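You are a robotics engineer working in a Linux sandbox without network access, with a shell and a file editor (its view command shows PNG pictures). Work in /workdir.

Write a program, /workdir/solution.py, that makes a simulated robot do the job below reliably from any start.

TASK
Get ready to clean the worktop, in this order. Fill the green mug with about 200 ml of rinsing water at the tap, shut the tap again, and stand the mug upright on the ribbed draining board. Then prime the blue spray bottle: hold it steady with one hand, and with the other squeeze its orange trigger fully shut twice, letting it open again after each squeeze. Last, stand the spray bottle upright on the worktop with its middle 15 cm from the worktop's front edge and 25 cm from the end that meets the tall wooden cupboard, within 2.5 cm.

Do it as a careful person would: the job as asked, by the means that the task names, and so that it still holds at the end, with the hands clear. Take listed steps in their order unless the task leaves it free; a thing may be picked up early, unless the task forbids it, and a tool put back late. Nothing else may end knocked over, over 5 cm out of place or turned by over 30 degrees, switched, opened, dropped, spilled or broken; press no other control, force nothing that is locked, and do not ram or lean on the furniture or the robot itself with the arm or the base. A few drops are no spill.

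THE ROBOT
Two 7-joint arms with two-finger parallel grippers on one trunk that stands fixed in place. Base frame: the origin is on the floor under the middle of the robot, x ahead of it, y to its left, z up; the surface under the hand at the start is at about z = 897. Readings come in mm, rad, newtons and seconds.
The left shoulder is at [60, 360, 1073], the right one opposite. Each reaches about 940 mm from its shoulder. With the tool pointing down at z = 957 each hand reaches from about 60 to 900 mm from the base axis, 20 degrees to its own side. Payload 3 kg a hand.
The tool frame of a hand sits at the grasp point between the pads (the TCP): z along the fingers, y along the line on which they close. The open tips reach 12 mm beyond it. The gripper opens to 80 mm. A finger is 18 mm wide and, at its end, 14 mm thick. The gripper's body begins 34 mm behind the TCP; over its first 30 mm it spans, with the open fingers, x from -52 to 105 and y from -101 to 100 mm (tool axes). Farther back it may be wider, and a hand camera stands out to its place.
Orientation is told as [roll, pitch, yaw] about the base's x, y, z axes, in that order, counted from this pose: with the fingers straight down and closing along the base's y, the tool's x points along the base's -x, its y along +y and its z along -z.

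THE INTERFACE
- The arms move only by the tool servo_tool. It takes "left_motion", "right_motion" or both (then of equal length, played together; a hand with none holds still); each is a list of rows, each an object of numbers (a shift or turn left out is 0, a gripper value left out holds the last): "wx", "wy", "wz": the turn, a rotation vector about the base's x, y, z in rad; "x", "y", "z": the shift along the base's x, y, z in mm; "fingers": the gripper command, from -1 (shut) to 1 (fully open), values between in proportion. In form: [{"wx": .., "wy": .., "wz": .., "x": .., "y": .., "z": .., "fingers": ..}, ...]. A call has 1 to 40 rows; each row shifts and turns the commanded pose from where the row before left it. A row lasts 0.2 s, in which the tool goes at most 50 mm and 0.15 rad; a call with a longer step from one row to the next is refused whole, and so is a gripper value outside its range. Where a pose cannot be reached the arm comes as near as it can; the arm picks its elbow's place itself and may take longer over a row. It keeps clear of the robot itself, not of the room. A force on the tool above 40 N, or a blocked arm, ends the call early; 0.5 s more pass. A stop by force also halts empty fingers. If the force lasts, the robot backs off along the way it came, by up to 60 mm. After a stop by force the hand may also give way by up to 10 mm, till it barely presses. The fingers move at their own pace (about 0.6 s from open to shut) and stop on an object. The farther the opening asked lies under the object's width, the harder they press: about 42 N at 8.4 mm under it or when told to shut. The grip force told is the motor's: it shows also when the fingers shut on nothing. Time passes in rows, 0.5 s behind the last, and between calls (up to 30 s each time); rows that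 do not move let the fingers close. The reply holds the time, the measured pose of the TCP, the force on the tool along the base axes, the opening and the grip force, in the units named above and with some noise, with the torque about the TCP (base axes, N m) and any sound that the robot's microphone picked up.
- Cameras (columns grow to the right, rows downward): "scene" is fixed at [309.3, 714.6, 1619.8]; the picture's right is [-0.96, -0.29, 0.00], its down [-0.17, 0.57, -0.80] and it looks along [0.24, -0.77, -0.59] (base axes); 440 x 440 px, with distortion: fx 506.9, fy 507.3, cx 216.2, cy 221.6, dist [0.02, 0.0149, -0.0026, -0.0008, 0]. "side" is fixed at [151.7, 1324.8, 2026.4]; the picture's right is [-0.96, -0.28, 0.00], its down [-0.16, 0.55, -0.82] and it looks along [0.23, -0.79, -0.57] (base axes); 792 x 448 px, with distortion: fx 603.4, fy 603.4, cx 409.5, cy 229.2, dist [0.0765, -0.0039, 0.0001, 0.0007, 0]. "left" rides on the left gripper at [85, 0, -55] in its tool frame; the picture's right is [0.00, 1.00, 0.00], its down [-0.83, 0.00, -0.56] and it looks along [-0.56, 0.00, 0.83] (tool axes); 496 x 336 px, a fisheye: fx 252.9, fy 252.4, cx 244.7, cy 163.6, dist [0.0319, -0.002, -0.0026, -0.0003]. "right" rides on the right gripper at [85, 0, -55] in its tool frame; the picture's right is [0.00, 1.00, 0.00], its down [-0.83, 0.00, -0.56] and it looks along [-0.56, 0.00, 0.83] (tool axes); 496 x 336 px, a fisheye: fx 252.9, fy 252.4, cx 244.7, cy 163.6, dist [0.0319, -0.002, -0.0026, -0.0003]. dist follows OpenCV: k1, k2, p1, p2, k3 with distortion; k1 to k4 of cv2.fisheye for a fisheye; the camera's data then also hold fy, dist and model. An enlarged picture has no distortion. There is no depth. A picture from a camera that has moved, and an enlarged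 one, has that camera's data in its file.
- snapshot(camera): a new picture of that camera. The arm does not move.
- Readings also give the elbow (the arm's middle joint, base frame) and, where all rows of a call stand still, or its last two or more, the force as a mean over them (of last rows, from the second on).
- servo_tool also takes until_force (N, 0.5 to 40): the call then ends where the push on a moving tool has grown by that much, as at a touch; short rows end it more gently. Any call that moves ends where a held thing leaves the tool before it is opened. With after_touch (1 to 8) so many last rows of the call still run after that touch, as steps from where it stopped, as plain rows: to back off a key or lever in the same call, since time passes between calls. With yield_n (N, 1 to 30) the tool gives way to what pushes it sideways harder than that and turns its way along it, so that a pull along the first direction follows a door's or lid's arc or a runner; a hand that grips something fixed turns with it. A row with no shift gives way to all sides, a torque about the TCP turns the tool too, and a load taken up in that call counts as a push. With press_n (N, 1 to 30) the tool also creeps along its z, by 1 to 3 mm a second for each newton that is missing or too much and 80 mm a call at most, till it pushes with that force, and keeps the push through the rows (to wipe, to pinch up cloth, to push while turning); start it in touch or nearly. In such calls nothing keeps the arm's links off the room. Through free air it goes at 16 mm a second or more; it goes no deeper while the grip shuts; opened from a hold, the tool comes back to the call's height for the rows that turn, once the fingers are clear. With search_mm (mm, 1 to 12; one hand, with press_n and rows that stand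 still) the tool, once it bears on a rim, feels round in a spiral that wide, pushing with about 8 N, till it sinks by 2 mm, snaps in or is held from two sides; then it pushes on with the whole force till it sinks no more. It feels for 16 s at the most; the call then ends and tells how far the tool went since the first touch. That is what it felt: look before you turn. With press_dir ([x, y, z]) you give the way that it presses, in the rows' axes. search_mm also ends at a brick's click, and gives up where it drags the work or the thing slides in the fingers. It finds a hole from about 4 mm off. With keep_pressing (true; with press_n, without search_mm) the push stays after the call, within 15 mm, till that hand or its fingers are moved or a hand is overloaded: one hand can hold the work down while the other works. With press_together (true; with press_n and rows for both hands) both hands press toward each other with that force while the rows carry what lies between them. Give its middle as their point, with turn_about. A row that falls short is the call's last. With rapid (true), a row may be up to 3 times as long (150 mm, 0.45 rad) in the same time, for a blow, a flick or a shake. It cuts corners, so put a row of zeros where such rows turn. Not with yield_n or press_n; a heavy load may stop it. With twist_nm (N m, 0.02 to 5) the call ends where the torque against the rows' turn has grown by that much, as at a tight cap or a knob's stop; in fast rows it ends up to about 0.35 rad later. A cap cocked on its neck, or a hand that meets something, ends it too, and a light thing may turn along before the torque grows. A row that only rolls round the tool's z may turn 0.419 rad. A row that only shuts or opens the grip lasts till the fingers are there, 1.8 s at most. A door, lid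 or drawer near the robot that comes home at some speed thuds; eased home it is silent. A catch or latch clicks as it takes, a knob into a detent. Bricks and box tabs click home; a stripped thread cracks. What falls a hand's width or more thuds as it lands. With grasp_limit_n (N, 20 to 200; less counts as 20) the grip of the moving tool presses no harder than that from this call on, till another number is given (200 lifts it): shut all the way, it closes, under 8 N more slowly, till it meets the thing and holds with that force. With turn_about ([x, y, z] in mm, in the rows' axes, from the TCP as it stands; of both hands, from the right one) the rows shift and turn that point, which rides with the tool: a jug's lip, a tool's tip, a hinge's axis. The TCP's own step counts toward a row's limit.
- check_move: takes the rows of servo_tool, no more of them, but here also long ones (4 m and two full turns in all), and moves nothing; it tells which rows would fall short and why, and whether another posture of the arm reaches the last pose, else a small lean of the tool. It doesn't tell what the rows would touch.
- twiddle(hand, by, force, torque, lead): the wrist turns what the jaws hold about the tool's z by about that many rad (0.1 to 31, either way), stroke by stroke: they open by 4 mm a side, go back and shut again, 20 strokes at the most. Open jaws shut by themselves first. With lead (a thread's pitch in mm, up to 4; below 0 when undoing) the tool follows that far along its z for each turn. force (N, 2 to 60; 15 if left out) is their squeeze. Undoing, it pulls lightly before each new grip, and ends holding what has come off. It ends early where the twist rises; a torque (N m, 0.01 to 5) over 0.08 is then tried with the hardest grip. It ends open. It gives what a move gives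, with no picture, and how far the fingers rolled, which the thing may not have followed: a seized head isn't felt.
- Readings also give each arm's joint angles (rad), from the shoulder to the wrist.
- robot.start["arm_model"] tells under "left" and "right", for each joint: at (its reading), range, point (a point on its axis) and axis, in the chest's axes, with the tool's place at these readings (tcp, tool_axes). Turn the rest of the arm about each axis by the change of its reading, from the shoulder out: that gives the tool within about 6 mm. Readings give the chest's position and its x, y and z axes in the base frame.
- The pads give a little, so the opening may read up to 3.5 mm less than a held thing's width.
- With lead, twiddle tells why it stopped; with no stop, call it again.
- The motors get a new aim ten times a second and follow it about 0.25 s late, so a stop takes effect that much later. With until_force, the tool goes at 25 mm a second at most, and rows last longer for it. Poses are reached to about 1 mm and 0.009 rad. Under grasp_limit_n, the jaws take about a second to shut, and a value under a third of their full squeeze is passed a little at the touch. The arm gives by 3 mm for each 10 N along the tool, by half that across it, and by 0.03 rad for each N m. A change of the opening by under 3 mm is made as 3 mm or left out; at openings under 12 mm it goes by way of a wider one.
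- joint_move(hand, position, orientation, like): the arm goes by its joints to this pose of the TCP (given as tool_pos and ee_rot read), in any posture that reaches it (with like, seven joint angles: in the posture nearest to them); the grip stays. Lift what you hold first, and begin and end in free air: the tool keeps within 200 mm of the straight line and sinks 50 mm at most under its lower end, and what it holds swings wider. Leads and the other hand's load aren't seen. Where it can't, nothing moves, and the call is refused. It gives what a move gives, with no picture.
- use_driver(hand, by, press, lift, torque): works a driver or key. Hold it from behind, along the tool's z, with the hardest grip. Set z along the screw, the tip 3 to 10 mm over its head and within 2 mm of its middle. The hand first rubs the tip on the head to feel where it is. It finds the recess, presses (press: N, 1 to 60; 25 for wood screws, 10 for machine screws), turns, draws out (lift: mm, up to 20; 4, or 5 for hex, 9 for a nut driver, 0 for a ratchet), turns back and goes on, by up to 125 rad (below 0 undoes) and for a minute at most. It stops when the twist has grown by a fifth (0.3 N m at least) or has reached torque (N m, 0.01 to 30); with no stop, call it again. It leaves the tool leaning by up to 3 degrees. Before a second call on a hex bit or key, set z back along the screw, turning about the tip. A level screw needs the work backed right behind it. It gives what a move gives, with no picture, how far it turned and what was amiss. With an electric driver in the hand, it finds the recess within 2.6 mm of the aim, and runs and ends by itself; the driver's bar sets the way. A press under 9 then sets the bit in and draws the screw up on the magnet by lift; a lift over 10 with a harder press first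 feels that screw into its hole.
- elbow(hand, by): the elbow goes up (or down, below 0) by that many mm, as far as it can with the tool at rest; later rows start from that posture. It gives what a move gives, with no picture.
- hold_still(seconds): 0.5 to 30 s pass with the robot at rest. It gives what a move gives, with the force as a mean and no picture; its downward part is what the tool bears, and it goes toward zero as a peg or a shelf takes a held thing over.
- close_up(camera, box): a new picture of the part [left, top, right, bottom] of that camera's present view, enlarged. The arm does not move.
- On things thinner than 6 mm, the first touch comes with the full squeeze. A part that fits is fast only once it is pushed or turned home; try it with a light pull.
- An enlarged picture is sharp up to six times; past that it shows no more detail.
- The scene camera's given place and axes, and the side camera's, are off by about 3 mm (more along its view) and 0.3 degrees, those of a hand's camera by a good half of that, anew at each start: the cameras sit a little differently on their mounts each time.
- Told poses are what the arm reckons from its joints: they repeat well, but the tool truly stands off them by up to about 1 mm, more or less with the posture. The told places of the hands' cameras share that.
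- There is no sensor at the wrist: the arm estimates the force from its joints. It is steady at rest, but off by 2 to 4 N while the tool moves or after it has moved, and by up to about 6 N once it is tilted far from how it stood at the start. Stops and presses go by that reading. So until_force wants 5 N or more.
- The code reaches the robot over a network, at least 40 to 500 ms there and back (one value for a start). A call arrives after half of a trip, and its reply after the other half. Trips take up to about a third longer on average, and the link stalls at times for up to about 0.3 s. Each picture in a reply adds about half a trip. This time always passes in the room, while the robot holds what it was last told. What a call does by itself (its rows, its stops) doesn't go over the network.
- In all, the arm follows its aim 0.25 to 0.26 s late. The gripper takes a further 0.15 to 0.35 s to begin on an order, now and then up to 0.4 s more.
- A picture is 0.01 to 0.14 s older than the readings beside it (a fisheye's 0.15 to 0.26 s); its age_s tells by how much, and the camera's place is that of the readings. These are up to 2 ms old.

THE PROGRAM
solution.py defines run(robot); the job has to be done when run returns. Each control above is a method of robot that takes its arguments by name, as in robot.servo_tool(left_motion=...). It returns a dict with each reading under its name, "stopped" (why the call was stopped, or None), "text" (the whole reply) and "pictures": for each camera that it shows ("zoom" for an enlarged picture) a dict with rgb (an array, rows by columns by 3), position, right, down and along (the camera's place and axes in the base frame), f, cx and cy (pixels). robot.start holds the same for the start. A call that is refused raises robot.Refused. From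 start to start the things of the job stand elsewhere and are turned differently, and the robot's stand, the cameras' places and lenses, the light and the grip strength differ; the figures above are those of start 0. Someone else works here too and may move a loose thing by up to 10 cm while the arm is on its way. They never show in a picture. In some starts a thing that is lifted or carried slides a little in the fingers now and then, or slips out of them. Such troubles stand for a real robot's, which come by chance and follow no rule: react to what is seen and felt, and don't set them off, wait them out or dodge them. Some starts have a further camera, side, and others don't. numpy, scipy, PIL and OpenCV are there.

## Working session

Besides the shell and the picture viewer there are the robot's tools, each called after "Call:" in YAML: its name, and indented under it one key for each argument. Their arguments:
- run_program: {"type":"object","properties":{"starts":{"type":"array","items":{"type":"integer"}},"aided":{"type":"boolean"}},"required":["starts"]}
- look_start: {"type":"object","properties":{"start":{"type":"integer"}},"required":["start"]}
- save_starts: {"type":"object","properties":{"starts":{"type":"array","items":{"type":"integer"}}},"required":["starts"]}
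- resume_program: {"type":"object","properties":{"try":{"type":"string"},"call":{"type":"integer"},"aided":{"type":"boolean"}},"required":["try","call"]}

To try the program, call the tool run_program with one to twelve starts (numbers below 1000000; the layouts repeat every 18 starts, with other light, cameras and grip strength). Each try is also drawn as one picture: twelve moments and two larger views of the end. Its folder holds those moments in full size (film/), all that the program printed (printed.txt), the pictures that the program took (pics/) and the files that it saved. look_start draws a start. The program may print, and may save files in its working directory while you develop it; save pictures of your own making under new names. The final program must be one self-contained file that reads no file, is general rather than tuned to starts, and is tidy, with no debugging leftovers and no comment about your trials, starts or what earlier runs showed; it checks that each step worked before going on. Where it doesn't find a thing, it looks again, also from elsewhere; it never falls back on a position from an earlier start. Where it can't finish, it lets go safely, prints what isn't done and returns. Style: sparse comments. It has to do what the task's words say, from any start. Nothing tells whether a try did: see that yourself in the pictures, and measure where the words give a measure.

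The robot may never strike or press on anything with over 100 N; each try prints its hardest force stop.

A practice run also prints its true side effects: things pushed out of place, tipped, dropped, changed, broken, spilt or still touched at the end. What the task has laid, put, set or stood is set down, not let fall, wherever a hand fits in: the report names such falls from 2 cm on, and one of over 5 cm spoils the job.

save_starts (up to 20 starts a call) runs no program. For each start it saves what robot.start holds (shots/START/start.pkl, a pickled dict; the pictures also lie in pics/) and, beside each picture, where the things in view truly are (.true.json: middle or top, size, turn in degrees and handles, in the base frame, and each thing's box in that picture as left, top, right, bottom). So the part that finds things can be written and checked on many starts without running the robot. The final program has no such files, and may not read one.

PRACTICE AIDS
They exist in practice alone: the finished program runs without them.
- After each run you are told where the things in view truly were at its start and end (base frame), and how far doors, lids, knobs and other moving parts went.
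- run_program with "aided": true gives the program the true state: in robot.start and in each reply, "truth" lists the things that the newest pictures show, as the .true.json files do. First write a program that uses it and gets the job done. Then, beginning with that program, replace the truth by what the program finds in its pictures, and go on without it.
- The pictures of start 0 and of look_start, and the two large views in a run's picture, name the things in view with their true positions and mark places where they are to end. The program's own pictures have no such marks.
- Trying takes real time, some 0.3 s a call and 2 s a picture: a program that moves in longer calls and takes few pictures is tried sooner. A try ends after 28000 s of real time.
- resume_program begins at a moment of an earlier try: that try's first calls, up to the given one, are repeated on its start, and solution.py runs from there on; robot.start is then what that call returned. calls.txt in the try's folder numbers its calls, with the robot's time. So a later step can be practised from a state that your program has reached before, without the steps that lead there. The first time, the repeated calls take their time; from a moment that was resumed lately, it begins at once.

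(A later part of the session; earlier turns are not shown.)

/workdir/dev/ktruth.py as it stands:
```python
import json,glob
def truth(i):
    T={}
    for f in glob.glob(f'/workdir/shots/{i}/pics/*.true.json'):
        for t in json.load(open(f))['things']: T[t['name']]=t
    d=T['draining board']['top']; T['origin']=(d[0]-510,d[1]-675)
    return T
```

```bash
cd /workdir; cat dev/p2b.py dev/p3.py
```

```text
def greenness(view):
    red, green, blue = view.channels()
    return green - (red + blue) / 2


def bottle_colours(view):
    red, green, blue = view.channels()
    return (blue - red > 0.3) & (blue - green > 0.15), (red - green > 0.62) & (red > np.log(45))


def spot_of(view, colour, worktop, height, floors):
    """The place on one of the floors that shows the most of a colour at a height above it."""
    u, v = np.meshgrid(np.arange(0, 660, 8.0), np.arange(30, 1000, 8.0))
    spots = []
    for floor in floors:
        places = placed(np.stack([u, v, np.full_like(u, floor + height)], -1), worktop.frame)
        there = ((worktop.inside_basin(places) > 0) == (floor == BASIN_FLOOR)) & view.shows(places)
        if floor == BASIN_FLOOR:
            share = (view.position[2] - TOP) / (view.position[2] - floor - height)
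            there &= worktop.inside_basin(view.position + share * (places - view.position)) > 0
        amount = cv2.GaussianBlur(view.sample(colour.astype(np.float32), places) * there, (0, 0), 3)
        spots.append((amount.max(), places.reshape(-1, 3)[amount.argmax()]))
    amount, place = max(spots, key=lambda spot: spot[0])
    return at_height(place, worktop.floor_under(place)) if amount > 0.02 else None


def fit_mug(view, near, reach):
    """The upright mug whose rim lies near a point: its foot, with x toward the handle."""
    green, ring = greenness(view), along(np.arange(0, 360, 4.0))
    rim = near
    for reach, step, blur in ((reach, 2.0, 1.5), (3, 0.5, 0.5)):
        soft = cv2.GaussianBlur(green, (0, 0), blur * view.focal[0] / np.linalg.norm(near - view.position) / 2)
        grid = square_grid(rim, reach, step)[:, None]
        rise = view.sample(soft, grid + (38.5 + step / 2) * ring) - view.sample(soft, grid + (36.5 - step / 2) * ring)
        rim = grid[rise.clip(-0.2, 0.2).sum(1).argmax(), 0]
    radii = np.arange(33, 43, 0.2)
    for _ in range(2):
        spokes = rim + ring[:, None] * radii[:, None]
        profile = view.sample(green, spokes)
        rise = profile[:, 6:] - profile[:, :-6]
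        clear = (rise.max(1) > 0.1) & view.shows(spokes).all(1)
        if clear.sum() < 28:
            return None
        rays = (rim + ring * radii[rise.argmax(1) + 3, None] - view.position)[clear]

        def misses(centre):
            hits = view.position + rays * ((centre[2] - view.position[2]) / rays[:, 2:])
            return np.r_[np.linalg.norm(hits - centre, axis=1) - MUG_RING, 0.08 * (centre[2] - near[2])]

        fit = least_squares(misses, rim, loss="cauchy", f_scale=0.4)
        rim = fit.x
    if (np.abs(fit.fun) < 0.7).sum() < 28 or abs(rim[2] - near[2]) > 12:
        return None
    handle = np.array([[out, side, -down] for out, down in ((50, 9), (58, 11), (65, 16), (71, 25), (74, 38))
                       for side in (-4, 0, 4)], float)
    headings = np.arange(-180, 180, 3.0)
    amount = view.sample(green, np.array([placed(handle, Pose(rim, spin(h))) for h in headings])).clip(0, 0.3)
    return Pose(rim - MUG_HEIGHT * UP, spin(headings[amount.mean(1).argmax()]))


def water_in(view, mug):
    """Millilitres in the mug, from the line on its far wall below which the glaze looks bluer."""
    red, _, blue = view.channels()
    rim, depths = mug.p + MUG_HEIGHT * UP, np.arange(3, MUG_DEPTH, 0.25)
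    far_wall = rim + MUG_BORE * along(heading_of(rim - view.position) + np.arange(-48, 48, 0.5))
    tint = view.sample(blue - red, far_wall - depths[:, None, None] * UP)
    tint = cv2.blur(tint, (12, 8))[:, 6::12]
    steps = np.median(tint[12:] - tint[:-12], axis=1)
    if steps.max() < 0.05:
        return 0.0
    return (MUG_DEPTH - depths[steps.argmax() + 6]) * ML_PER_MM


def bottle_parts():
    """Convex pieces of the spray bottle with their colours; x points along the nozzle."""
    def oval(z, half_width, half_thickness):
        return along(np.arange(0, 360, 18.0)) * [half_width, half_thickness, 0] + z * UP

    def block(xs, half_thickness, zs):
        return np.array([[x, y, z] for x in xs for y in (-half_thickness, half_thickness) for z in zs], float)

    body = [oval(*section) for section in (
        (2, 51, 28), (97, 52, 29), (110, 49.5, 27.5), (125, 43, 23.5), (140, 35.5, 20.5), (160, 24, 19.5),
        (175, 16, 16), (183, 13.5, 13.5), (206, 13.5, 13.5))]
    label = np.vstack([along(np.arange(42, 139, 12.0)) * [52, 29, 0] + z * UP for z in (10, 92)])
    return ([("blue", np.vstack(pair)) for pair in zip(body, body[1:])]
            + [("any", label), ("any", label * [1, -1, 1]),
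               ("orange", np.vstack([oval(206, 16, 16), oval(226, 16, 16)])),
               ("orange", np.vstack([oval(226, 11, 11), oval(238, 11, 11)])),
               ("orange", block((46, 59.5), 8, (251, 267))), ("orange", block((39, 47), 7, (201, 238))),
               ("white", block((-20, 45), 12, (238, 270))), ("white", block((-40, -20), 12, (228, 256)))])


class BottleMatch:
    """Rates how well the bottle at a pose explains the blue and orange in a picture."""

    def __init__(self, view, above=0):
        self.view = view
        self.parts = [part for part in bottle_parts() if part[1][:, 2].min() >= above]
        self.points = np.vstack([points for _, points in self.parts])
        self.breaks = np.cumsum([len(points) for _, points in self.parts])[:-1]
        self.middles = np.array([points.mean(0) for _, points in self.parts])
        self.blue, self.orange = (mask.astype(np.uint8) for mask in bottle_colours(view))

    def counts(self, pose):
        """Pixels that should be blue, that are, that should be orange, and that are."""
        drawn = {"blue": np.zeros_like(self.blue), "orange": np.zeros_like(self.blue)}
        outlines = np.split((16 * self.view.project(placed(self.points, pose))).clip(-1e5, 1e5).astype(np.int32),
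                            self.breaks)
        for i in np.argsort(-np.linalg.norm(placed(self.middles, pose) - self.view.position, axis=1)):
            hull = cv2.convexHull(outlines[i])
            for colour, canvas in drawn.items():
                cv2.fillConvexPoly(canvas, hull, int(colour == self.parts[i][0]), shift=4)
        return [cv2.countNonZero(image) for image in (
            drawn["blue"], drawn["blue"] & self.blue, drawn["orange"], drawn["orange"] & self.orange)]

    def score(self, pose):
        blue, found_blue, orange, found_orange = self.counts(pose)
        return found_blue - 0.45 * blue + 2 * (found_orange - 0.4 * orange)

    def improve(self, pose, moves, sizes):
        """Climbs by steps, each a shift along and a turn about the bottle's own axes."""
        best = self.score(pose)
        for size in sizes:
            for _ in range(25):
                tries = [Pose(placed(step[:3], pose), pose.R @ spin(step[3]))
                         for move in moves for step in (size * move, -size * move)]
                scores = [self.score(other) for other in tries]
                if max(scores) <= best:
                    break
                best, pose = max(scores), tries[np.argmax(scores)]
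        return pose

    def accepted(self, pose):
        blue, found_blue, orange, found_orange = self.counts(pose)
        return pose if found_blue > 0.7 * blue > 200 and found_orange > 0.4 * orange > 20 else None


def fit_bottle(view, near, headings):
    """The upright bottle near a point: its foot, with x along the nozzle."""
    match = BottleMatch(view)
    moves = np.array([[1, 0, 0, 0], [0, 1, 0, 0], [0, 0, 0, 1.5], [0.7, 0.7, 0, 0], [0.7, -0.7, 0, 0]])
    rough = max((match.improve(Pose(near, spin(heading)), moves, (16, 6)) for heading in headings), key=match.score)
    return match.accepted(match.improve(rough, moves, (3, 1.2, 0.5)))


# ---------------------------------------------------------------- the arms

class Kinematics:
    """Foresees the postures that an arm takes along a path, and the room that it needs."""

    def __init__(self, model, chest):
        self.zero, self.limits = np.array(model["at"]), np.array(model["range"])
        self.points = placed(model["point"], chest)
        self.axes = np.array([unit(chest.R @ axis) for axis in model["axis"]])
        tool_axes = Rotation.from_matrix(np.array(model["tool_axes"]).T).as_matrix()
        self.tcp = Pose(placed(model["tcp"], chest), chest.R @ tool_axes)

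    def forward(self, q):
        R, t = np.eye(3), np.zeros(3)
        points, axes = np.empty((7, 3)), np.empty((7, 3))
        for i, change in enumerate(q - self.zero):
            points[i], axes[i] = R @ self.points[i] + t, R @ self.axes[i]
            R = R @ turn(self.axes[i] * change)
            t = points[i] - R @ self.points[i]
        return Pose(R @ self.tcp.p + t, R @ self.tcp.R), points, axes

    @staticmethod
    def jacobian(pose, points, axes):
        return np.vstack([np.cross(axes, pose.p - points).T / 300, axes.T])

    def room(self, q):
        return np.minimum(q - self.limits[:, 0], self.limits[:, 1] - q)

    def solve(self, q, goal):
        """The joints that reach the goal with the least motion from q, or None."""
        for _ in range(15):
            pose, points, axes = self.forward(q)
            error = np.r_[(goal.p - pose.p) / 300, turn_between(pose.R, goal.R)]
            if np.linalg.norm(error) < 2e-3:
                return q
            J = self.jacobian(pose, points, axes)
            step = J.T @ np.linalg.solve(J @ J.T + 5e-4 * np.eye(6), error)
            q = q + step * min(1, 0.3 / np.abs(step).max())
        return None

    def swivel(self, q):
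        """Degrees by which the elbow leans to the right of upright."""
        _, points, axes = self.forward(q)
        right = unit(np.cross(points[4] - points[0], UP))
        top = np.cross(right, unit(points[4] - points[0]))
        elbow = points[3] - points[0]
        return np.degrees(np.arctan2(elbow @ right, elbow @ top))

    def swing(self, q, swivel):
        """Postures that bring the elbow to a swivel with the tool at rest."""
        goal, postures = self.forward(q)[0], [q]
        for _ in range(40):
            missing = swivel - self.swivel(q)
            if abs(missing) < 2.5:
                break
            free = np.linalg.svd(self.jacobian(*self.forward(q)))[2][-1]
            rate = (self.swivel(q + 0.01 * free) - self.swivel(q)) / 0.01
            q = self.solve(q + free * np.clip(missing / (rate or 1), -0.2, 0.2), goal)
            if q is None or self.room(q).min() < 0.1:
                break
            postures.append(q)
        return postures

    def follow(self, q, path):
        """Postures along a path of poses and elbow swivels, or None where it leaves the reach."""
        postures, pose = [q], self.forward(q)[0]
        for goal in path:
            if not isinstance(goal, Pose):
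                postures += self.swing(postures[-1], goal)
                continue
            count = int(steps_between(pose, goal, 35, 0.16)) + 1
            for k in range(1, count + 1):
                q = self.solve(postures[-1], between(pose, goal, k / count))
                if q is None or self.room(q).min() < 0.04 or q[3] < 0.62:
                    return None
                postures.append(q)
            pose = goal
        return postures

    def balls(self, q, opening=80.0):
        pose, points, axes = self.forward(q)
        shoulder, elbow, wrist = points[0], points[3], points[4]
        upper, fore = unit(points[2] - shoulder), axes[4] * np.sign(axes[4] @ (wrist - elbow))
        arm = [[*(wrist - back * fore + side * axes[5]), radius] for back, side, radius in (
            (0, 0, 56), (0, 72, 60), (50, 90, 38), (90, 88, 35), (130, 80, 36), (180, 50, 52),
            (225, 0, 60), (280, 0, 60), (335, 0, 58))]
        arm += [[*(shoulder + out * upper), 62] for out in (130, 190, 250)]
        arm += [[*(elbow + side * axes[3]), 60] for side in (-55, 55)]
        fingers = [[0, side * (opening / 2 + out), z, 11] for side in (-1, 1) for out, z in ((7, 3), (17, -20))]
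        return np.vstack([arm, placed_balls(np.vstack([HAND_BALLS, fingers]), pose)])


class Arm:
    def __init__(self, robot, side, readings):
        self.robot, self.side, self.readings = robot, side, readings
        chest = Pose(np.array(readings["chest position"]), np.array(readings["chest axes"]).T)
        self.model = Kinematics(readings["arm_model"][side], chest)
        self.aim = self.first_pose = self.pose
        self.first_view = View(readings["pictures"][side])
        self.mount = camera_mount(self.first_view, self.pose, self.opening)
        self.first_view.position = placed(self.mount, self.pose)
        self.settled = True

    def read(self, name):
        return np.array(self.readings[f"{self.side}_{name}"], float)

    @property
    def pose(self):
        return Pose(self.read("tool_pos"), Rotation.from_euler("xyz", self.read("ee_rot")).as_matrix() @ TOOL_DOWN)

    @property
    def joints(self):
        return self.read("joint angles")

    @property
    def opening(self):
        return float(self.read("gripper_width"))

    def balls(self):
        return self.model.balls(self.joints, self.opening)

    def call(self, name, **arguments):
        reply = getattr(self.robot, name)(**arguments)
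        self.readings.update(reply)
        self.settled = name not in ("servo_tool", "joint_move")
        return reply

    def look(self, point=None, radius=None):
        """This hand's whole view, or the part around a point enlarged."""
        if not self.settled:
            self.rest()
        if point is None:
            view = View(self.call("snapshot", camera=self.side)["pictures"][self.side])
        else:
            box = self.first_view.box_around(placed(relative(point, self.pose), self.first_pose), radius)
            view = View(self.call("close_up", camera=self.side, box=box)["pictures"]["zoom"])
        view.position = placed(self.mount, self.pose)
        return view

    def facing(self, point, heading, slant, distance):
        """The pose from which the camera sees a point, clear of the fingers, at a slant from straight down."""
        R = tool(heading, slant - 26)
        return Pose(point - distance * tool(heading, slant)[:, 2] - R @ self.mount, R)

    def rows_to(self, goal, shares):
        """Rows from the commanded pose to the goal, each covering its share of the way."""
        step = np.r_[goal.p - self.aim.p, turn_between(self.aim.R, goal.R)]
        self.aim = goal
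        return [dict(zip(("x", "y", "z", "wx", "wy", "wz"), (step * share).tolist()))
                for share in np.divide(shares, np.sum(shares))]

    def play(self, rows, **options):
        """Returns why the arm stopped early, or None."""
        for first in range(0, len(rows), 40):
            stopped = self.call("servo_tool", **{f"{self.side}_motion": rows[first:first + 40]}, **options)["stopped"]
            if stopped:
                self.aim = self.pose
                return stopped
        return None

    def move(self, path, pace=40.0, opening=None, **options):
        """Follows poses and elbow swivels at a pace in mm a row; returns why it stopped early, or None."""
        rows = []
        for goal in path:
            if isinstance(goal, Pose):
                count = int(steps_between(self.aim, goal, pace, min(0.14, pace / 200))) + 1
                part = self.rows_to(goal, [0.33] + [1] * count + [0.33] if pace > 12 else [1] * count)
                if opening is not None:
                    part[0]["fingers"] = opening / 40 - 1
                if len(rows) + len(part) <= 40:
                    rows += part
                    continue
                stopped, rows = self.play(rows, **options), part
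            else:
                stopped, rows = self.play(rows, **options) or self.set_elbow(goal), []
            if stopped:
                return stopped
        return self.play(rows, **options)

    def set_elbow(self, swivel):
        orientation = Rotation.from_matrix(self.aim.R @ TOOL_DOWN).as_euler("xyz")
        for q in self.model.swing(self.joints, swivel)[:0:-3][::-1]:
            stopped = self.call("joint_move", hand=self.side, position=self.aim.p.tolist(),
                                orientation=orientation.tolist(), like=q.tolist())["stopped"]
            if stopped:
                self.aim = self.pose
                return stopped
        return None

    def go(self, path, pace=40.0, opening=None):
        """A move through free air that has to arrive."""
        stopped = self.move(path, pace, opening)
        goal = self.aim
        if not stopped and steps_between(self.pose, goal, 4, 0.03) > 1:
            self.aim = self.pose
            stopped = self.move([goal], 10)
        if stopped or steps_between(self.pose, goal, 8, 0.06) > 1:
            self.aim = self.pose
            raise Failed(f"the {self.side} hand did not arrive ({stopped or 'it fell short'})")

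    def grip(self, opening):
        self.play([{"fingers": opening / 40 - 1}])
        for _ in range(4):
            before = self.opening
            if abs(before - opening) < 2.5 or (opening < before and self.read("gripper_force") > 15):
                break
            self.rest()
        return self.opening

    def rest(self, seconds=0.5):
        self.call("hold_still", seconds=seconds)

    def touch_down(self, depth):
        if not self.move([shifted(self.aim, -depth * UP)], 1.5, until_force=7):
            raise Failed(f"the {self.side} hand found nothing to set its load on")

    def feel_way(self, goal):
        """The last, slow stretch onto a thing, which must meet nothing."""
        if self.move([goal], 4.5, until_force=9):
            raise Failed(f"the {self.side} hand met something on its way in")
```

```bash
cd /workdir; cat dev/p4.py
```

```text
# ---------------------------------------------------------------- grasps

def pinch_path(foot, heading):
    """Poses that lead the fingers to a mug's wall: standing off, just over the rim, and on it."""
    ahead, right = along(heading), along(heading - 90)
    pinch = Pose(foot + 36.5 * right + (MUG_HEIGHT - 14) * UP, tool(heading, 28))
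    return [shifted(pinch, 105 * UP - 70 * ahead + 35 * right), shifted(pinch, 39 * UP - 11 * ahead), pinch]


def hold_path(foot, heading):
    """Poses that lead the fingers to the bottle's body from a narrow side: standing off, and on it."""
    hold = Pose(foot - 24 * along(heading) + HOLD_HEIGHT * UP, tool(heading, 66))
    return [shifted(hold, 45 * UP - 120 * along(heading)), hold]


def squeeze_path(bottle, heading):
    """Poses that lead the fingers around trigger and collar from the side, with the camera on top."""
    ahead = along(heading)
    around = Pose(placed([15.5, 0, 209], bottle) - 3 * ahead, tool(heading, 80, -180))
    return [Pose(around.p - 130 * ahead + 110 * UP, tool(heading, 30, -90)), shifted(around, -85 * ahead), around]


def lever_pose(worktop, degrees):
    """The hand on the tap's lever when that is lifted by so many degrees."""
    pivot, R = worktop.at(*TAP, LEVER_PIVOT_Z), tool(worktop.lever, 52)
    shut = worktop.at(*TAP, LEVER_Z) - 85 * along(worktop.lever) - 3 * R[:, 2]
    lift = turn(along(worktop.lever + 90) * np.radians(degrees))
    return Pose(pivot + lift @ (shut - pivot), lift @ R)


# ---------------------------------------------------------------- the job

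class Job:
    def __init__(self, robot):
        readings = dict(robot.start)
        self.left, self.right = Arm(robot, "left", readings), Arm(robot, "right", readings)
        self.worktop = self.mug = self.bottle = None
        self.water = 0.0
        self.squeezes = 0

    # planning

    def obstacles(self, arm, without=None):
        balls = [(self.left if arm is self.right else self.right).balls(), self.worktop.tap_balls(), MAST_BALLS]
        for shape, pose in ((MUG_BALLS, self.mug), (BOTTLE_BALLS, self.bottle)):
            if pose is not None and pose is not without:
                balls.append(placed_balls(shape, pose))
        return np.vstack(balls)

    def cost(self, arm, postures, obstacles, opening, load=None):
        """How awkward the postures are: infinite where they touch something."""
        if postures is None:
            return np.inf
        gaps = []
        for q in postures:
            balls = arm.model.balls(q, opening)
            gap = min((self.worktop.distance(balls[:, :3]) - balls[:, 3]).min(), gap_between(balls, obstacles))
            if load is not None:
                gap = min(gap, gap_between(placed_balls(load, arm.model.forward(q)[0]), obstacles))
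            if gap < min([3.0] + gaps[:1]) - 1 and gaps:
                return np.inf
            gaps.append(gap)
        room = min(arm.model.room(q).min() for q in postures)
        stretch = min(q[3] for q in postures)
        return np.mean(np.clip(1 - np.array(gaps) / 40, 0, 1) ** 2) * 4 + 8 * max(0.3 - room, 0) + 4 * max(0.9 - stretch, 0)

    @staticmethod
    def routes(start, goal):
        """Ways to a pose, each with a price: straight or over a high point, and with the elbow set."""
        high = max(start.p[2], goal.p[2], 1130) + 70
        over = [Pose(at_height(start.p, high), start.R), Pose(at_height(goal.p, high), goal.R)]
        upright = Pose(at_height((start.p + goal.p) / 2, high), tool(0, 15))
        ways = [(0, [goal]), (0.3, over + [goal]), (0.6, [over[0], upright, over[1], goal])]
        return [(price + extra, first + way + last) for price, way in ways
                for extra, first, last in ((0, [], []), (0.5, [0], []), (0.9, [], [-30]), (0.9, [], [30]))]

    def approach(self, arm, options, target=None, opening=80.0):
        """Picks the best of the options, moves along its free path and returns it; its close path is then open."""
        everything, others = self.obstacles(arm), self.obstacles(arm, target)
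        tries = sorted(((option.price + price, route + option.free[1:], option) for option in options
                        for price, route in self.routes(arm.aim, option.free[0])), key=lambda entry: entry[0])
        lowest, best = np.inf, None
        for price, route, option in tries:
            if price + 0.7 >= lowest:
                break
            postures = arm.model.follow(arm.joints, route)
            cost = price + self.cost(arm, postures, everything, opening)
            for path, load in ((option.close, None), (option.loaded, option.load)):
                if path and cost < lowest:
                    postures = arm.model.follow(postures[-1], path)
                    cost += self.cost(arm, postures, others, opening, load)
            if cost < lowest:
                lowest, best = cost, (route, option)
        if best is None:
            raise Failed(f"the {arm.side} arm has no clear way")
        arm.go(best[0], opening=opening)
        return best[1]

    def travel(self, arm, *poses):
        """Goes to the first of the poses that the arm reaches with ease."""
        self.approach(arm, [Option(0.4 * i, [pose]) for i, pose in enumerate(poses)])

    def search(self, arm, viewpoints, find, name):
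        for viewpoint in viewpoints:
            try:
                self.travel(arm, viewpoint)
            except Failed:
                continue
            found = find(arm.look())
            if found is not None:
                return found
        raise Failed(f"the {name} is not to be seen standing upright")

    # looking

    def survey(self):
        left, right = self.left, self.right
        left.go([Pose(np.array([400, left.aim.p[1] + 30, 1290]), tool(-10)), LEFT_REST])
        self.worktop = find_worktop(right.first_view)
        for x, tilt in ((390, -5), (450, 5), (360, 10), (420, -15)):
            y = right.aim.p[1] if self.worktop is None else self.worktop.at(140, 260)[1]
            right.go([Pose(np.array([x, y, 1320]), tool(0, tilt))])
            seen = find_worktop(right.look())
            if seen is not None:
                self.worktop = seen
                return
        if self.worktop is None:
            raise Failed("the worktop's edges are not to be seen")

    def find_tap(self):
        worktop, arm, views = self.worktop, self.right, []
        middle = worktop.at(600, 430, 1015)
        for heading, slant in ((45, 50), (15, 50), (30, 45), (30, 58)):
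            self.travel(arm, *(arm.facing(middle, worktop.yaw + heading, slant + more, 280) for more in (0, 5, 10)))
            views.append(arm.look(middle, 150))
            if len(views) > 1:
                worktop.spout = swing_of(views, worktop, SPOUT_OUTLINE, worktop.yaw + np.arange(-10, 80, 0.5))
                worktop.lever = swing_of(views, worktop, LEVER_OUTLINE, worktop.yaw + np.arange(-40, 50, 0.5))
                if worktop.spout is not None and worktop.lever is not None:
                    break
        else:
            raise Failed("the tap's spout and lever are not to be made out")
        if worktop.inside_basin(worktop.outlet()) < 85:
            raise Failed("there is no room for the mug under the spout")

    def mug_near(self, foot, reach):
        rim = foot + MUG_HEIGHT * UP
        view = self.right.look(rim, reach + 55)
        mug = fit_mug(view, rim, reach)
        if mug is not None:
            self.mug_sight = view, mug
            return Pose(at_height(mug.p, self.worktop.floor_under(mug.p)), mug.R)

    def find_mug(self):
        worktop, arm = self.worktop, self.right

        def find(view):
            foot = spot_of(view, greenness(view) > 0.2, worktop, 70, (TOP, BASIN_FLOOR))
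            return None if foot is None else self.mug_near(foot, 80)

        expected, self.mug = self.mug, None
        if expected is not None:
            rim = expected.p + MUG_HEIGHT * UP
            front = worktop.local(rim)[0] < 300
            views = ((0, 8), (-45, 15), (45, 15)) if front else ((10, 37), (30, 37), (30, 48), (45, 55))
            self.travel(arm, *(arm.facing(rim, worktop.yaw + heading, slant, 330) for heading, slant in views))
            self.mug = self.mug_near(expected.p, 15)
        if self.mug is None:
            viewpoints = [Pose(worktop.at(u, v, z), tool(worktop.yaw + heading, tilt)) for u, v, z, heading, tilt in (
                (140, 260, 1320, 0, -5), (400, 260, 1150, 0, -5), (330, 520, 1280, 35, 0), (220, 430, 1330, -20, -20),
                (200, 200, 1250, 30, -10), (470, 200, 1130, 50, 0))]
            self.mug = self.search(arm, viewpoints, find, "mug")

    def bottle_near(self, foot):
        """Steps up to a place and looks at the bottle there."""
        arm, middle = self.left, foot + 135 * UP
        self.bottle = Pose(foot, spin(-90))
        self.travel(arm, *(arm.facing(middle, heading, 45, 400) for heading in (-50, -70, -30, -110, -10, -130)))
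        return fit_bottle(arm.look(middle, 185), foot, range(0, 360, 45))

    def find_bottle(self):
        def find(view):
            foot = spot_of(view, bottle_colours(view)[0], self.worktop, 100, (TOP,))
            return None if foot is None else self.bottle_near(foot)

        viewpoints = [LEFT_REST] + [Pose(np.array([x, y, 1310.0]), tool(heading, 10))
                                    for x, y, heading in ((400, 80, -80), (330, 330, 20), (380, 520, -70))]
        self.bottle = self.search(self.left, viewpoints, find, "spray bottle")

    # the mug

    def ways_to_tap(self):
        return [(abs(by) / 30, self.worktop.under_outlet(), self.worktop.spout + 3 + by) for by in (0, -15, 15)]

    def ways_to_drainer(self):
        return [(inward / 25 + abs(heading - 40) / 60, self.worktop.at(*DRAINER - inward * np.array([1, 0.9]), DRAINER_TOP),
                 self.worktop.yaw + heading) for inward in (0, 20, 40, 55, 70) for heading in (40, 25, 55)]

    def mug_path(self, start, start_heading, goal, goal_heading):
        """The hand's poses that carry the mug, low and round the spout, to just above its goal."""
        worktop, high = self.worktop, TOP + 25
        outlet = worktop.outlet()
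        shaft = outlet + 100 * along(worktop.spout - 142)
        round_spout = [outlet + 145 * along(worktop.spout + by) for by in (165, 125, 90)]

        def way_up(foot):
            if foot[2] == BASIN_FLOOR:
                return [foot + 15 * UP, at_height(shaft, BASIN_FLOOR + 15), at_height(shaft, high)]
            return [foot + 15 * UP, at_height(foot, high)]

        def behind_spout(foot):
            return foot[2] != BASIN_FLOOR and (foot - outlet) @ along(worktop.spout + 125) > 0 and worktop.local(foot)[1] > 400

        up, down = way_up(start), way_up(goal)[::-1]
        if start[2] == goal[2] == BASIN_FLOOR:
            up, down = up[:1], down[-1:]
        across = []
        if behind_spout(start) != behind_spout(goal):
            far = start if behind_spout(start) else goal
            across = round_spout if worktop.local(far)[0] > 330 else round_spout[:1]
            across = [at_height(p, high) for p in (across if far is goal else across[::-1])]
        return ([pinch_path(p, start_heading)[-1] for p in up]
                + [pinch_path(p, goal_heading)[-1] for p in across + down])

    def carry_mug(self, ways):
        arm, mug = self.right, self.mug
        options = []
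        for heading in self.worktop.spout + 3 + np.arange(-135, 181, 15):
            from_handle = abs(wrap(heading - 90 - heading_of(mug.R[:, 0])))
            if from_handle < 50:
                continue
            path = pinch_path(mug.p, heading)
            load = np.column_stack([relative(placed(MUG_BALLS[:, :3], mug), path[-1]), MUG_BALLS[:, 3]])
            for price, goal, goal_heading in ways:
                price += abs(heading - goal_heading) / 60 + max(75 - from_handle, 0) / 25
                options.append(Option(price, path[:1], path[1:], self.mug_path(mug.p, heading, goal, goal_heading),
                                      load, (heading, goal, goal_heading)))
        heading, goal, goal_heading = self.approach(arm, options, mug, PINCH_OPENING).choice

        seen = self.mug_near(mug.p, 15)
        if seen is None or np.linalg.norm(seen.p - mug.p) > 10:
            raise Failed("the mug has been moved")
        path = pinch_path(seen.p, heading)
        arm.go(path[1:2], 25)
        arm.feel_way(path[2])
        if not 2.0 < arm.grip(0) < 12:
            raise Failed("the fingers missed the mug's wall")
        arm.go(self.mug_path(seen.p, heading, goal, goal_heading), 16)
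        if arm.opening < 2.0:
            raise Failed("the mug slipped out of the fingers")
        arm.touch_down(27)
        self.mug = Pose(goal, spin(goal_heading - heading) @ mug.R)
        arm.grip(PINCH_OPENING)
        arm.go(pinch_path(goal, goal_heading)[1::-1], 20)

    def bring_mug(self, ways, arrived):
        for _ in range(6):
            self.find_mug()
            if arrived(self.mug.p):
                return
            try:
                self.carry_mug(ways)
            except Failed as trouble:
                print("Trying the mug again:", trouble)
                self.let_go(self.right)
        raise Failed("the mug could not be brought to its place")

    def under_spout(self, foot):
        return foot[2] == BASIN_FLOOR and np.linalg.norm((foot - self.worktop.outlet())[:2]) < 19

    def on_drainer(self, foot):
        return self.worktop.inside_drainer(foot) > 42

    def run_tap(self, seconds):
        """Lifts the lever for so many seconds and presses it shut again."""
        worktop, arm = self.worktop, self.right
        grip = lever_pose(worktop, 0)
        off = shifted(grip, -55 * grip.R[:, 2])
        self.approach(arm, [Option(0, [off], [grip, lever_pose(worktop, LEVER_LIFT)])], opening=50.0)
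        arm.feel_way(grip)
        if abs(arm.grip(0) - LEVER_WIDTH) > 5:
            raise Failed("the fingers missed the tap's lever")
        rows = []
        if seconds:
            rows = arm.rows_to(lever_pose(worktop, LEVER_LIFT), [1, 1]) + [{}] * round(seconds / 0.2)
        if arm.play(rows + arm.rows_to(lever_pose(worktop, -3), [1, 1]) + [{}] * 3):
            arm.move([lever_pose(worktop, -3)], 4)
        arm.move([lever_pose(worktop, -1)], 4)
        arm.grip(50)
        arm.go([off], 15)

    def measure_water(self):
        self.water = water_in(*self.mug_sight)
        return self.water

    def fill_mug(self):
        flow, before, seconds = 28.0, None, 0.0
        for _ in range(7):
            self.bring_mug(self.ways_to_tap(), self.under_spout)
            water = self.measure_water()
            if before is not None and water > before + 25:
                flow = (water - before) / seconds
            if water > WATER_ML - 12:
                return
            seconds = float(np.clip(min(WATER_ML - water, 120) / flow, 0.4, 6))
            before = water
            try:
                self.run_tap(seconds - 0.4 + 1e-3)
            except Failed as trouble:
                print("Trying the tap again:", trouble)
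                self.let_go(self.right)
                self.find_tap()
        raise Failed("the mug did not fill")

    def check_tap_shut(self):
        for _ in range(3):
            before = self.water
            self.right.rest(6)
            self.find_mug()
            if self.measure_water() < before + 3:
                return
            self.run_tap(0)
            self.find_mug()
            self.measure_water()
        raise Failed("the tap is still running")

    # the bottle

    def front_spot(self, y):
        """A place on the strip in front of the sink that suits the arms."""
        u, v, _ = self.worktop.local([470, y, TOP])
        return self.worktop.at(np.clip(u, 90, 215), v)

    def bottle_stops(self):
        """Out of the right arm's way, between the two arms, and the goal: each with the hand's heading."""
        return [(self.front_spot(360), -90), (self.front_spot(30), -100), (self.worktop.at(*BOTTLE_GOAL), -95)]

    @staticmethod
    def bottle_path(hold, stops):
        return [shifted(pose, 14 * UP) for pose in [hold] + [hold_path(*stop)[1] for stop in stops]]

    def bottle_load(self, hold):
        return np.column_stack([relative(placed(BOTTLE_BALLS[:, :3], self.bottle), hold), BOTTLE_BALLS[:, 3]])

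    def check_bottle(self):
        """The bottle as the left hand sees it from just behind, if it stands about where it is thought to."""
        bottle = self.bottle
        seen = fit_bottle(self.left.look(bottle.p + 130 * UP, 150), bottle.p, [heading_of(bottle.R[:, 0])])
        return seen if seen is not None and np.linalg.norm(seen.p - bottle.p) < 13 else None

    def take_bottle(self, stops):
        arm = self.left
        self.find_bottle()
        bottle, nozzle = self.bottle, heading_of(self.bottle.R[:, 0])
        options = []
        for price, heading in ((0, nozzle), (4, nozzle + 180)):
            off, hold = hold_path(bottle.p, heading)
            for extra, count in ((0, len(stops)), (2, 1)):
                options.append(Option(price + extra, [shifted(off, 90 * UP), off], [hold],
                                      self.bottle_path(hold, stops[:count]), self.bottle_load(hold), heading))
        heading = self.approach(arm, options, bottle).choice
        seen = self.check_bottle()
        if seen is None:
            raise Failed("the spray bottle has been moved")
        sideways = along(heading + 90)
        self.bottle = shifted(bottle, sideways * (sideways @ (seen.p - bottle.p)) / 2)
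        off, hold = hold_path(self.bottle.p, heading)
        arm.go([between(off, hold, 0.4)], 25)
        arm.feel_way(hold)
        self.close_on_bottle()

    def close_on_bottle(self):
        if not 48 < self.left.grip(0) < 64:
            raise Failed("the fingers missed the spray bottle")

    def holds_bottle(self):
        return 30 < self.left.opening < 66 and self.left.read("gripper_force") > 10

    def carry_bottle(self, stop):
        arm, hold = self.left, self.left.aim
        path, goal = self.bottle_path(hold, [stop]), hold_path(*stop)[1]
        postures = arm.model.follow(arm.joints, path)
        if self.cost(arm, postures, self.obstacles(arm, self.bottle), 58, self.bottle_load(hold)) == np.inf:
            raise Failed("the left arm needs another posture")
        arm.go(path, 16)
        if not self.holds_bottle():
            raise Failed("the spray bottle slipped out of the fingers")
        arm.touch_down(26)
        self.bottle = Pose(stop[0], goal.R @ hold.R.T @ self.bottle.R)
        arm.grip(80)
        arm.go([goal], 6)

    def bring_bottle(self, stops, keep_hold):
        """Stands the bottle at the first of the stops that lie ahead of it."""
        for _ in range(5):
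            try:
                if not self.holds_bottle():
                    self.take_bottle(stops)
                self.carry_bottle(stops[0])
                if keep_hold:
                    self.close_on_bottle()
                return
            except Failed as trouble:
                print("Trying the spray bottle again:", trouble)
                self.let_go(self.left)
        raise Failed("the spray bottle could not be brought to its place")

    def squeeze_twice(self):
        arm, bottle = self.right, self.bottle
        heading = heading_of(self.left.aim.R[:, 2]) + 90
        path = squeeze_path(bottle, heading)
        self.approach(arm, [Option(0, path[:2], path[2:])], bottle)
        match = BottleMatch(arm.look(bottle.p + 215 * UP, 75), above=135)
        seen = match.accepted(match.improve(bottle, np.array([[1, 0, 0, 0], [0, 0, 1, 0]]), (6, 2, 0.7)))
        if seen is None or np.linalg.norm(seen.p - bottle.p) > 14:
            raise Failed("the spray bottle does not stand as it should in the hand")
        around = squeeze_path(seen, heading)[-1]
        arm.feel_way(around)
        squeezed = shifted(around, -5.5 * bottle.R[:, 0])
        while self.squeezes < 2:
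            arm.grip(67)
            rows = arm.rows_to(squeezed, [1] * 4)
            for row, opening in zip(rows, (62, 57, 52, 40)):
                row["fingers"] = opening / 40 - 1
            arm.play(rows)
            width = arm.grip(0)
            arm.rest()
            arm.move([around], 3, opening=80)
            arm.rest(1)
            self.squeezes += 1
        arm.go(path[1::-1], 25)

    def prime_bottle(self):
        self.bring_bottle(self.bottle_stops()[1:], keep_hold=True)
        self.squeeze_twice()
        self.travel(self.right, Pose(self.worktop.at(60, 220, 1360), tool(0)))

    def place_bottle(self):
        stops = self.bottle_stops()[2:]
        for _ in range(3):
            self.bring_bottle(stops, keep_hold=False)
            self.let_go(self.left)
            if self.check_bottle() is None:
                self.find_bottle()
            if np.linalg.norm(self.bottle.p - stops[0][0]) < 13:
                self.travel(self.left, LEFT_REST)
                return
        raise Failed("the spray bottle stands off its place")

    def let_go(self, arm):
        """Sets down whatever the hand holds, opens it and backs it off."""
        if arm.read("gripper_force") > 10 and arm.opening > 2:
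            arm.move([shifted(arm.aim, -200 * UP)], 2, until_force=7)
        if arm is self.left:
            arm.grip(80)
            way = [45 * UP - 120 * unit(at_height(arm.aim.R[:, 2], 0))]
        else:
            arm.grip(max(arm.opening + 15, PINCH_OPENING))
            way = [-45 * arm.aim.R[:, 2]]
        arm.move([shifted(arm.aim, by) for by in way], 15)

    def run(self):
        self.survey()
        self.find_mug()
        self.bring_bottle(self.bottle_stops(), keep_hold=True)
        self.find_tap()
        self.fill_mug()
        self.check_tap_shut()
        self.bring_mug(self.ways_to_drainer(), self.on_drainer)
        self.measure_water()
        self.travel(self.right, Pose(self.worktop.at(130, 300, 1300), tool(0, 10)))
        self.prime_bottle()
        self.place_bottle()


def run(robot):
    job = Job(robot)
    try:
        job.run()
        print(f"Done: {job.water:.0f} ml")
    except Failed as trouble:
        print("Not done:", trouble)
```

```bash
cd /workdir; cat dev/h.py dev/fake.py dev/lib.py
```

```text
# ---- dev harness
import json as _json, time as _time
_log = open("log.txt", "w"); _TR = {}; _N = [0]
np.set_printoptions(precision=1, suppress=True, linewidth=200)
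def _w(*a): print(*a, file=_log, flush=True)
def _f(x):
    if isinstance(x, Pose): return f"P({x.p} h{heading_of(x.R[:,0]):.0f})"
    if isinstance(x, (float, np.floating)): return f"{x:.1f}"
    if isinstance(x, Option): return f"opt({x.price:.1f},{x.choice})"
    return str(x)[:90]
def _truth():
    o = []
    if "mug" in _TR:
        m = _TR["mug"]; o.append(f"mug {np.array(m['centre']) - 19 * along(m['yaw'])} h{m['yaw']:.0f} t{m['tilt']}")
    if "spray bottle" in _TR:
        m = _TR["spray bottle"]; o.append(f"bot {np.array(m['centre']) + 3.5 * along(m['yaw'])} h{wrap(m['yaw'] + 180):.0f} t{m['tilt']}")
    for n, k in (("tap lever", "lev"), ("tap temperature dome", "dome"), ("spray bottle trigger", "trig")):
        if n in _TR: o.append(f"{k} {_TR[n]['now']}")
    return " ".join(o)
_call = Arm.call
def _c(self, name, **a):
    r = _call(self, name, **a); _N[0] += 1
    _TR.clear()
    for t in r.get("truth") or []: _TR[t["name"]] = t
    if name in ("servo_tool", "joint_move"):
        e = self.pose.p - self.aim.p
        _w(f"   #{_N[0]} t{r['clock']:.0f} {self.side[0]} {name[:5]} n{len(a.get(self.side + '_motion', []))} p{self.pose.p} e{np.linalg.norm(e):.1f} w{self.opening} g{self.read('gripper_force')} F{self.read('contact_force')} q{self.joints} {r['stopped'] or ''}")
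        if "sound" in r["text"].lower() or "hear" in r["text"].lower(): _w("      TEXT", r["text"][-200:])
    elif name == "hold_still": _w(f"   #{_N[0]} rest w{self.opening} F{self.read('contact_force')}")
    else: _w(f"   #{_N[0]} {name} {self.side[0]} TRUTH {_truth()}")
    return r
Arm.call = _c
def _wrap(holder, name, method):
    fn = holder[name] if isinstance(holder, dict) else getattr(holder, name)
    def g(*a, **k):
        t = _time.process_time()
        if method and name not in ("approach", "mug_near", "measure_water"): _w(name, *[_f(x) for x in a[1:] if not callable(x) and not isinstance(x, (list, Arm))])
        try: r = fn(*a, **k)
        except Failed as e:
            _w(f"! {name}: {e}"); raise
        if r is not None or not method: _w(f"  {name} -> {_f(r)}" + (f" cpu{_time.process_time() - t:.1f}" if name == "approach" else ""))
        return r
    holder.__setitem__(name, g) if isinstance(holder, dict) else setattr(holder, name, g)
for _n in "survey find_tap find_mug find_bottle carry_mug run_tap check_tap_shut take_bottle bring_bottle squeeze_twice place_bottle let_go approach".split(): _wrap(Job, _n, True)
for _n in "fit_mug fit_bottle water_in swing_of spot_of camera_mount".split(): _wrap(globals(), _n, False)
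_fw = find_worktop
def find_worktop(v):
    w = _fw(v); _w("  worktop", w and (w.frame.p, round(w.yaw, 2))); return w
_acc = BottleMatch.accepted
def _a(self, pose):
    _w("  match", _f(pose), self.counts(pose)); return _acc(self, pose)
BottleMatch.accepted = _a
import sys; sys.path.insert(0,'/workdir/dev')
import lib; from lib import *
G=lib.__dict__
class Fake:
    def __init__(s,i,seed=None,verbose=False):
        s.start=start(i); T=truth(i); s.W=Worktop(*T['origin'],0); s.W.spout,s.W.lever=36.9,5.0; s.verbose=verbose
        m=T['mug']; s.mug=Pose(at_height(np.array(m['centre'])-19*along(m['yaw']),900),spin(m['yaw']))
        s.bottle=Pose(at_height(np.array(T['spray bottle']['centre'])+[0,3.5,0],900),spin(-90))
        if seed:
            r=np.random.default_rng(seed*100+i)
            while True:
                mu=Pose(s.mug.p+r.uniform(0,100)*along(r.uniform(0,360)),spin(r.uniform(0,360)))
                bo=Pose(s.bottle.p+r.uniform(0,100)*along(r.uniform(0,360)),spin(-90+r.uniform(-25,25)))
                if 45<s.W.local(mu.p)[0]<285 and 40<s.W.local(bo.p)[0]<290 and gap_between(placed_balls(MUG_BALLS,mu),placed_balls(BOTTLE_BALLS,bo))>10: break
            s.mug,s.bottle=mu,bo
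        ch=Pose(np.array(s.start['chest position']),np.array(s.start['chest axes']).T)
        s.K={h:Kinematics(s.start['arm_model'][h],ch) for h in('left','right')}
        s.q={h:np.array(s.start[h+'_joint angles']) for h in s.K}; s.aim={h:tp(s.start,h) for h in s.K}
        s.w={h:80. for h in s.K}; s.g={h:0 for h in s.K}; s.held={}; s.water=0; s.t=0; s.worst={}; s.stage=''; s.n=0; s.trace=[]
    def reply(s,stopped=None):
        o={'stopped':stopped,'clock':s.t,'text':''}; s.n+=1
        for h in s.K:
            p=s.K[h].forward(s.q[h])[0]
            o.update({h+'_tool_pos':p.p,h+'_ee_rot':Rotation.from_matrix(p.R@TOOL_DOWN).as_euler('xyz'),h+'_joint angles':s.q[h],h+'_gripper_width':s.w[h],h+'_gripper_force':s.g[h],h+'_contact_force':[0,0,12 if s.aim[h].p[2]<1046 else 0]})
        return o
    def note(s,h):
        B=s.K[h].balls(s.q[h],s.w[h]); o='left' if h=='right' else 'right'; q=s.q[h]
        d={'furn':(s.W.distance(B[:,:3])-B[:,3]).min(),'tap':gap_between(B,s.W.tap_balls()),'arm':gap_between(B,s.K[o].balls(s.q[o],s.w[o])),'room':100*s.K[h].room(q).min(),'q4':100*q[3],'mast':gap_between(B,MAST_BALLS)}
        if h=='right' and 'sq' not in s.stage: d['bot']=gap_between(B,placed_balls(BOTTLE_BALLS,s.bottle))
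        if h=='left': d['mug']=gap_between(B,placed_balls(MUG_BALLS,s.mug))
        if s.held.get(h,[0])[0]=='mug': d['load']=gap_between(placed_balls(MUG_BALLS,s.mug),s.W.tap_balls())
        for k,v in d.items():
            if v<s.worst.get(k,(1e9,))[0]: s.worst[k]=(v,h[0]+':'+s.stage)
    def hold_still(s,seconds): s.t+=seconds; return s.reply()
    def joint_move(s,hand,position,orientation,like): s.q[hand]=np.array(like); s.t+=2; s.note(hand); return s.reply()
    def servo_tool(s,left_motion=None,right_motion=None,until_force=None,**k):
        h='left' if left_motion else 'right'; rows=left_motion or right_motion; assert len(rows)<=40; s.t+=0.5
        for r in rows:
            d=np.array([r.get(a,0) for a in 'xyz']); w=np.array([r.get('w'+a,0) for a in 'xyz']); assert np.linalg.norm(d)<=50 and np.linalg.norm(w)<=0.15
            s.aim[h]=a=Pose(s.aim[h].p+d,turn(w)@s.aim[h].R); s.t+=0.2
            q=s.K[h].solve(s.q[h],a)
            if q is not None and s.K[h].room(q).min()>0: s.q[h]=q
            if 'fingers' in r:
                want=(r['fingers']+1)*40; width,name=0,None
                if h=='left' and np.linalg.norm(a.p-s.bottle.p-100*UP)<40: width,name=55,'bottle'
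                if h=='right':
                    if np.linalg.norm(a.p-s.mug.p-81*UP)<45: width,name=6,'mug'
                    elif np.linalg.norm(a.p-lever_pose(s.W,0).p)<25: width=19
                    elif np.linalg.norm(a.p-s.bottle.p-209*UP)<30: width=50
                s.w[h]=max(want,width); s.g[h]=42 if want<width-3 else 0; s.held.pop(h,None)
                if name and want<width: o=getattr(s,name); s.held[h]=(name,relative(o.p,a),a.R.T@o.R)
            if h=='right' and s.w[h]==19 and a.p[2]>lever_pose(s.W,4).p[2]: s.water+=26*0.2
            s.note(h)
            if h in s.held:
                n,p,R=s.held[h]; o=Pose(placed(p,a),a.R@R); setattr(s,n,o)
                if until_force and o.p[2]<=s.W.floor_under(o.p):
                    setattr(s,n,Pose(at_height(o.p,s.W.floor_under(o.p)),o.R)); return s.reply('touch')
        if s.verbose: print('   ',s.stage,h[0],s.aim[h].p,s.q[h],round(s.K[h].swivel(s.q[h])))
        return s.reply()
def dry(i,seed=None,verbose=False):
    F=Fake(i,seed,verbose)
    class V: pass
    Arm.look=lambda self,*a: V()
    G['find_worktop']=lambda v: Worktop(*F.W.frame.p[:2],0)
    G['swing_of']=lambda v,w,o,h: 36.9 if o is SPOUT_OUTLINE else 5.0
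    G['greenness']=lambda v: np.zeros(1); G['bottle_colours']=lambda v:(0,0)
    G['spot_of']=lambda v,c,w,h,fl: (F.mug if len(fl)>1 else F.bottle).p
    G['fit_mug']=lambda v,n,r: F.mug; G['fit_bottle']=lambda *a,**k: F.bottle; G['water_in']=lambda *a: F.water
    class BM:
        def __init__(s,*a,**k): pass
        def improve(s,*a): return F.bottle
        def accepted(s,p): return p
    G['BottleMatch']=BM; G['trigger_travel']=lambda *a: 0 if F.w['right']>60 else 20
    J=Job(F); notes=[]
    for n in "find_tap find_mug find_bottle carry_mug run_tap take_bottle bring_bottle squeeze_twice place_bottle let_go".split():
        def mk(n,fn):
            def g(*a,**k):
                old=F.stage; F.stage=n[:2]+n.split('_')[1][:3]
                try: return fn(*a,**k)
                finally: F.stage=old
            return g
        setattr(J,n,mk(n,getattr(J,n)))
    ap=J.approach
    def ap2(*a,**k):
        o=ap(*a,**k)
        if o.choice is not None and F.stage=='camug': notes.append((round(o.choice[0]),round(o.choice[2])))
        return o
    J.approach=ap2
    t=time.time()
    try: J.run(); res='ok'
    except Failed as e: res=f'FAIL {e}'
    print(i,seed,res,f't{F.t:.0f} n{F.n} cpu{time.time()-t:.0f}',notes,F.W.local(F.mug.p)[:2].round(),' '.join(f'{k}{v:.0f}({st})' for k,(v,st) in F.worst.items()),flush=True)
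    return F
if __name__=='__main__':
    seed=int(sys.argv[1])
    for i in sys.argv[2:]:
        dry(int(i.rstrip('v')),seed,i.endswith('v'))
import sys, glob, json, pickle, time, os
sys.path.insert(0,'/workdir/dev')
import numpy as np, cv2
_src=''.join(open(f).read() for f in sorted(glob.glob('/workdir/dev/p[0-9]*.py')))
exec(compile(_src,'prog','exec'),globals())
from ktruth import truth
def start(i): return pickle.load(open(f'/workdir/shots/{i}/start.pkl','rb'))
def loadv(path):
    path=path[:-4] if path.endswith('.png') else path
    c=json.load(open(path+'.json')); c['rgb']=cv2.imread(path+'.png')[:,:,::-1].copy(); return View(c)
def bgr(v): return np.ascontiguousarray(v.rgb[:,:,::-1].astype(np.uint8))
def grid_of(ims,cols,out,scale=1):
    h=max(i.shape[0] for i in ims); w=max(i.shape[1] for i in ims); ims=list(ims)
    while len(ims)%cols: ims.append(np.zeros((h,w,3),np.uint8))
    ims=[cv2.copyMakeBorder(i,0,h-i.shape[0],0,w-i.shape[1],0) for i in ims]
    M=np.vstack([np.hstack(ims[r:r+cols]) for r in range(0,len(ims),cols)])
    if scale!=1: M=cv2.resize(M,None,fx=scale,fy=scale,interpolation=cv2.INTER_AREA)
    cv2.imwrite(out,M); print(out,M.shape)
def draw_bottle(v,pose,im=None):
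    im=bgr(v) if im is None else im
    for c,p in bottle_parts():
        h=cv2.convexHull((v.project(placed(p,pose))*16).astype(np.int32))
        cv2.polylines(im,[h],True,{'blue':(255,255,0),'any':(255,0,255),'orange':(0,255,255),'white':(0,255,0)}[c],1,cv2.LINE_AA,4)
    return im
def dots(v,P,im,col=(0,0,255)):
    for u in v.project(np.reshape(P,(-1,3))): cv2.circle(im,(int(u[0]*16),int(u[1]*16)),16,col,-1,cv2.LINE_AA,4)
    return im
np.set_printoptions(precision=1,suppress=True,linewidth=200)
def tp(s,h):
    return Pose(np.array(s[h+'_tool_pos']),Rotation.from_euler('xyz',s[h+'_ee_rot']).as_matrix()@TOOL_DOWN)
def why(arm_model,q,path,W,obst=None,opening=80):
    P=[q]
    for k,g in enumerate(path):
        p=arm_model.follow(P[-1],[g])
        if p is None: return f'unreachable at {k} from q={P[-1]}'
        P+=p[1:]
    out=[]
    f=[(W.distance(B[:,:3])-B[:,3]) for B in (arm_model.balls(x,opening) for x in P)]
    i=int(np.argmin([x.min() for x in f])); s=f'furn {f[i].min():.0f} (step {i}/{len(P)} ball {f[i].argmin()})'
    if obst is not None: s+=f' obst {min(gap_between(arm_model.balls(x,opening),obst) for x in P):.0f}'
    r=np.min([arm_model.room(x) for x in P],0)
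    return s+f' room {r.min():.2f}(j{r.argmin()+1}) q4min {min(x[3] for x in P):.2f} q {P[-1]} sw {arm_model.swivel(P[-1]):.0f}'
```

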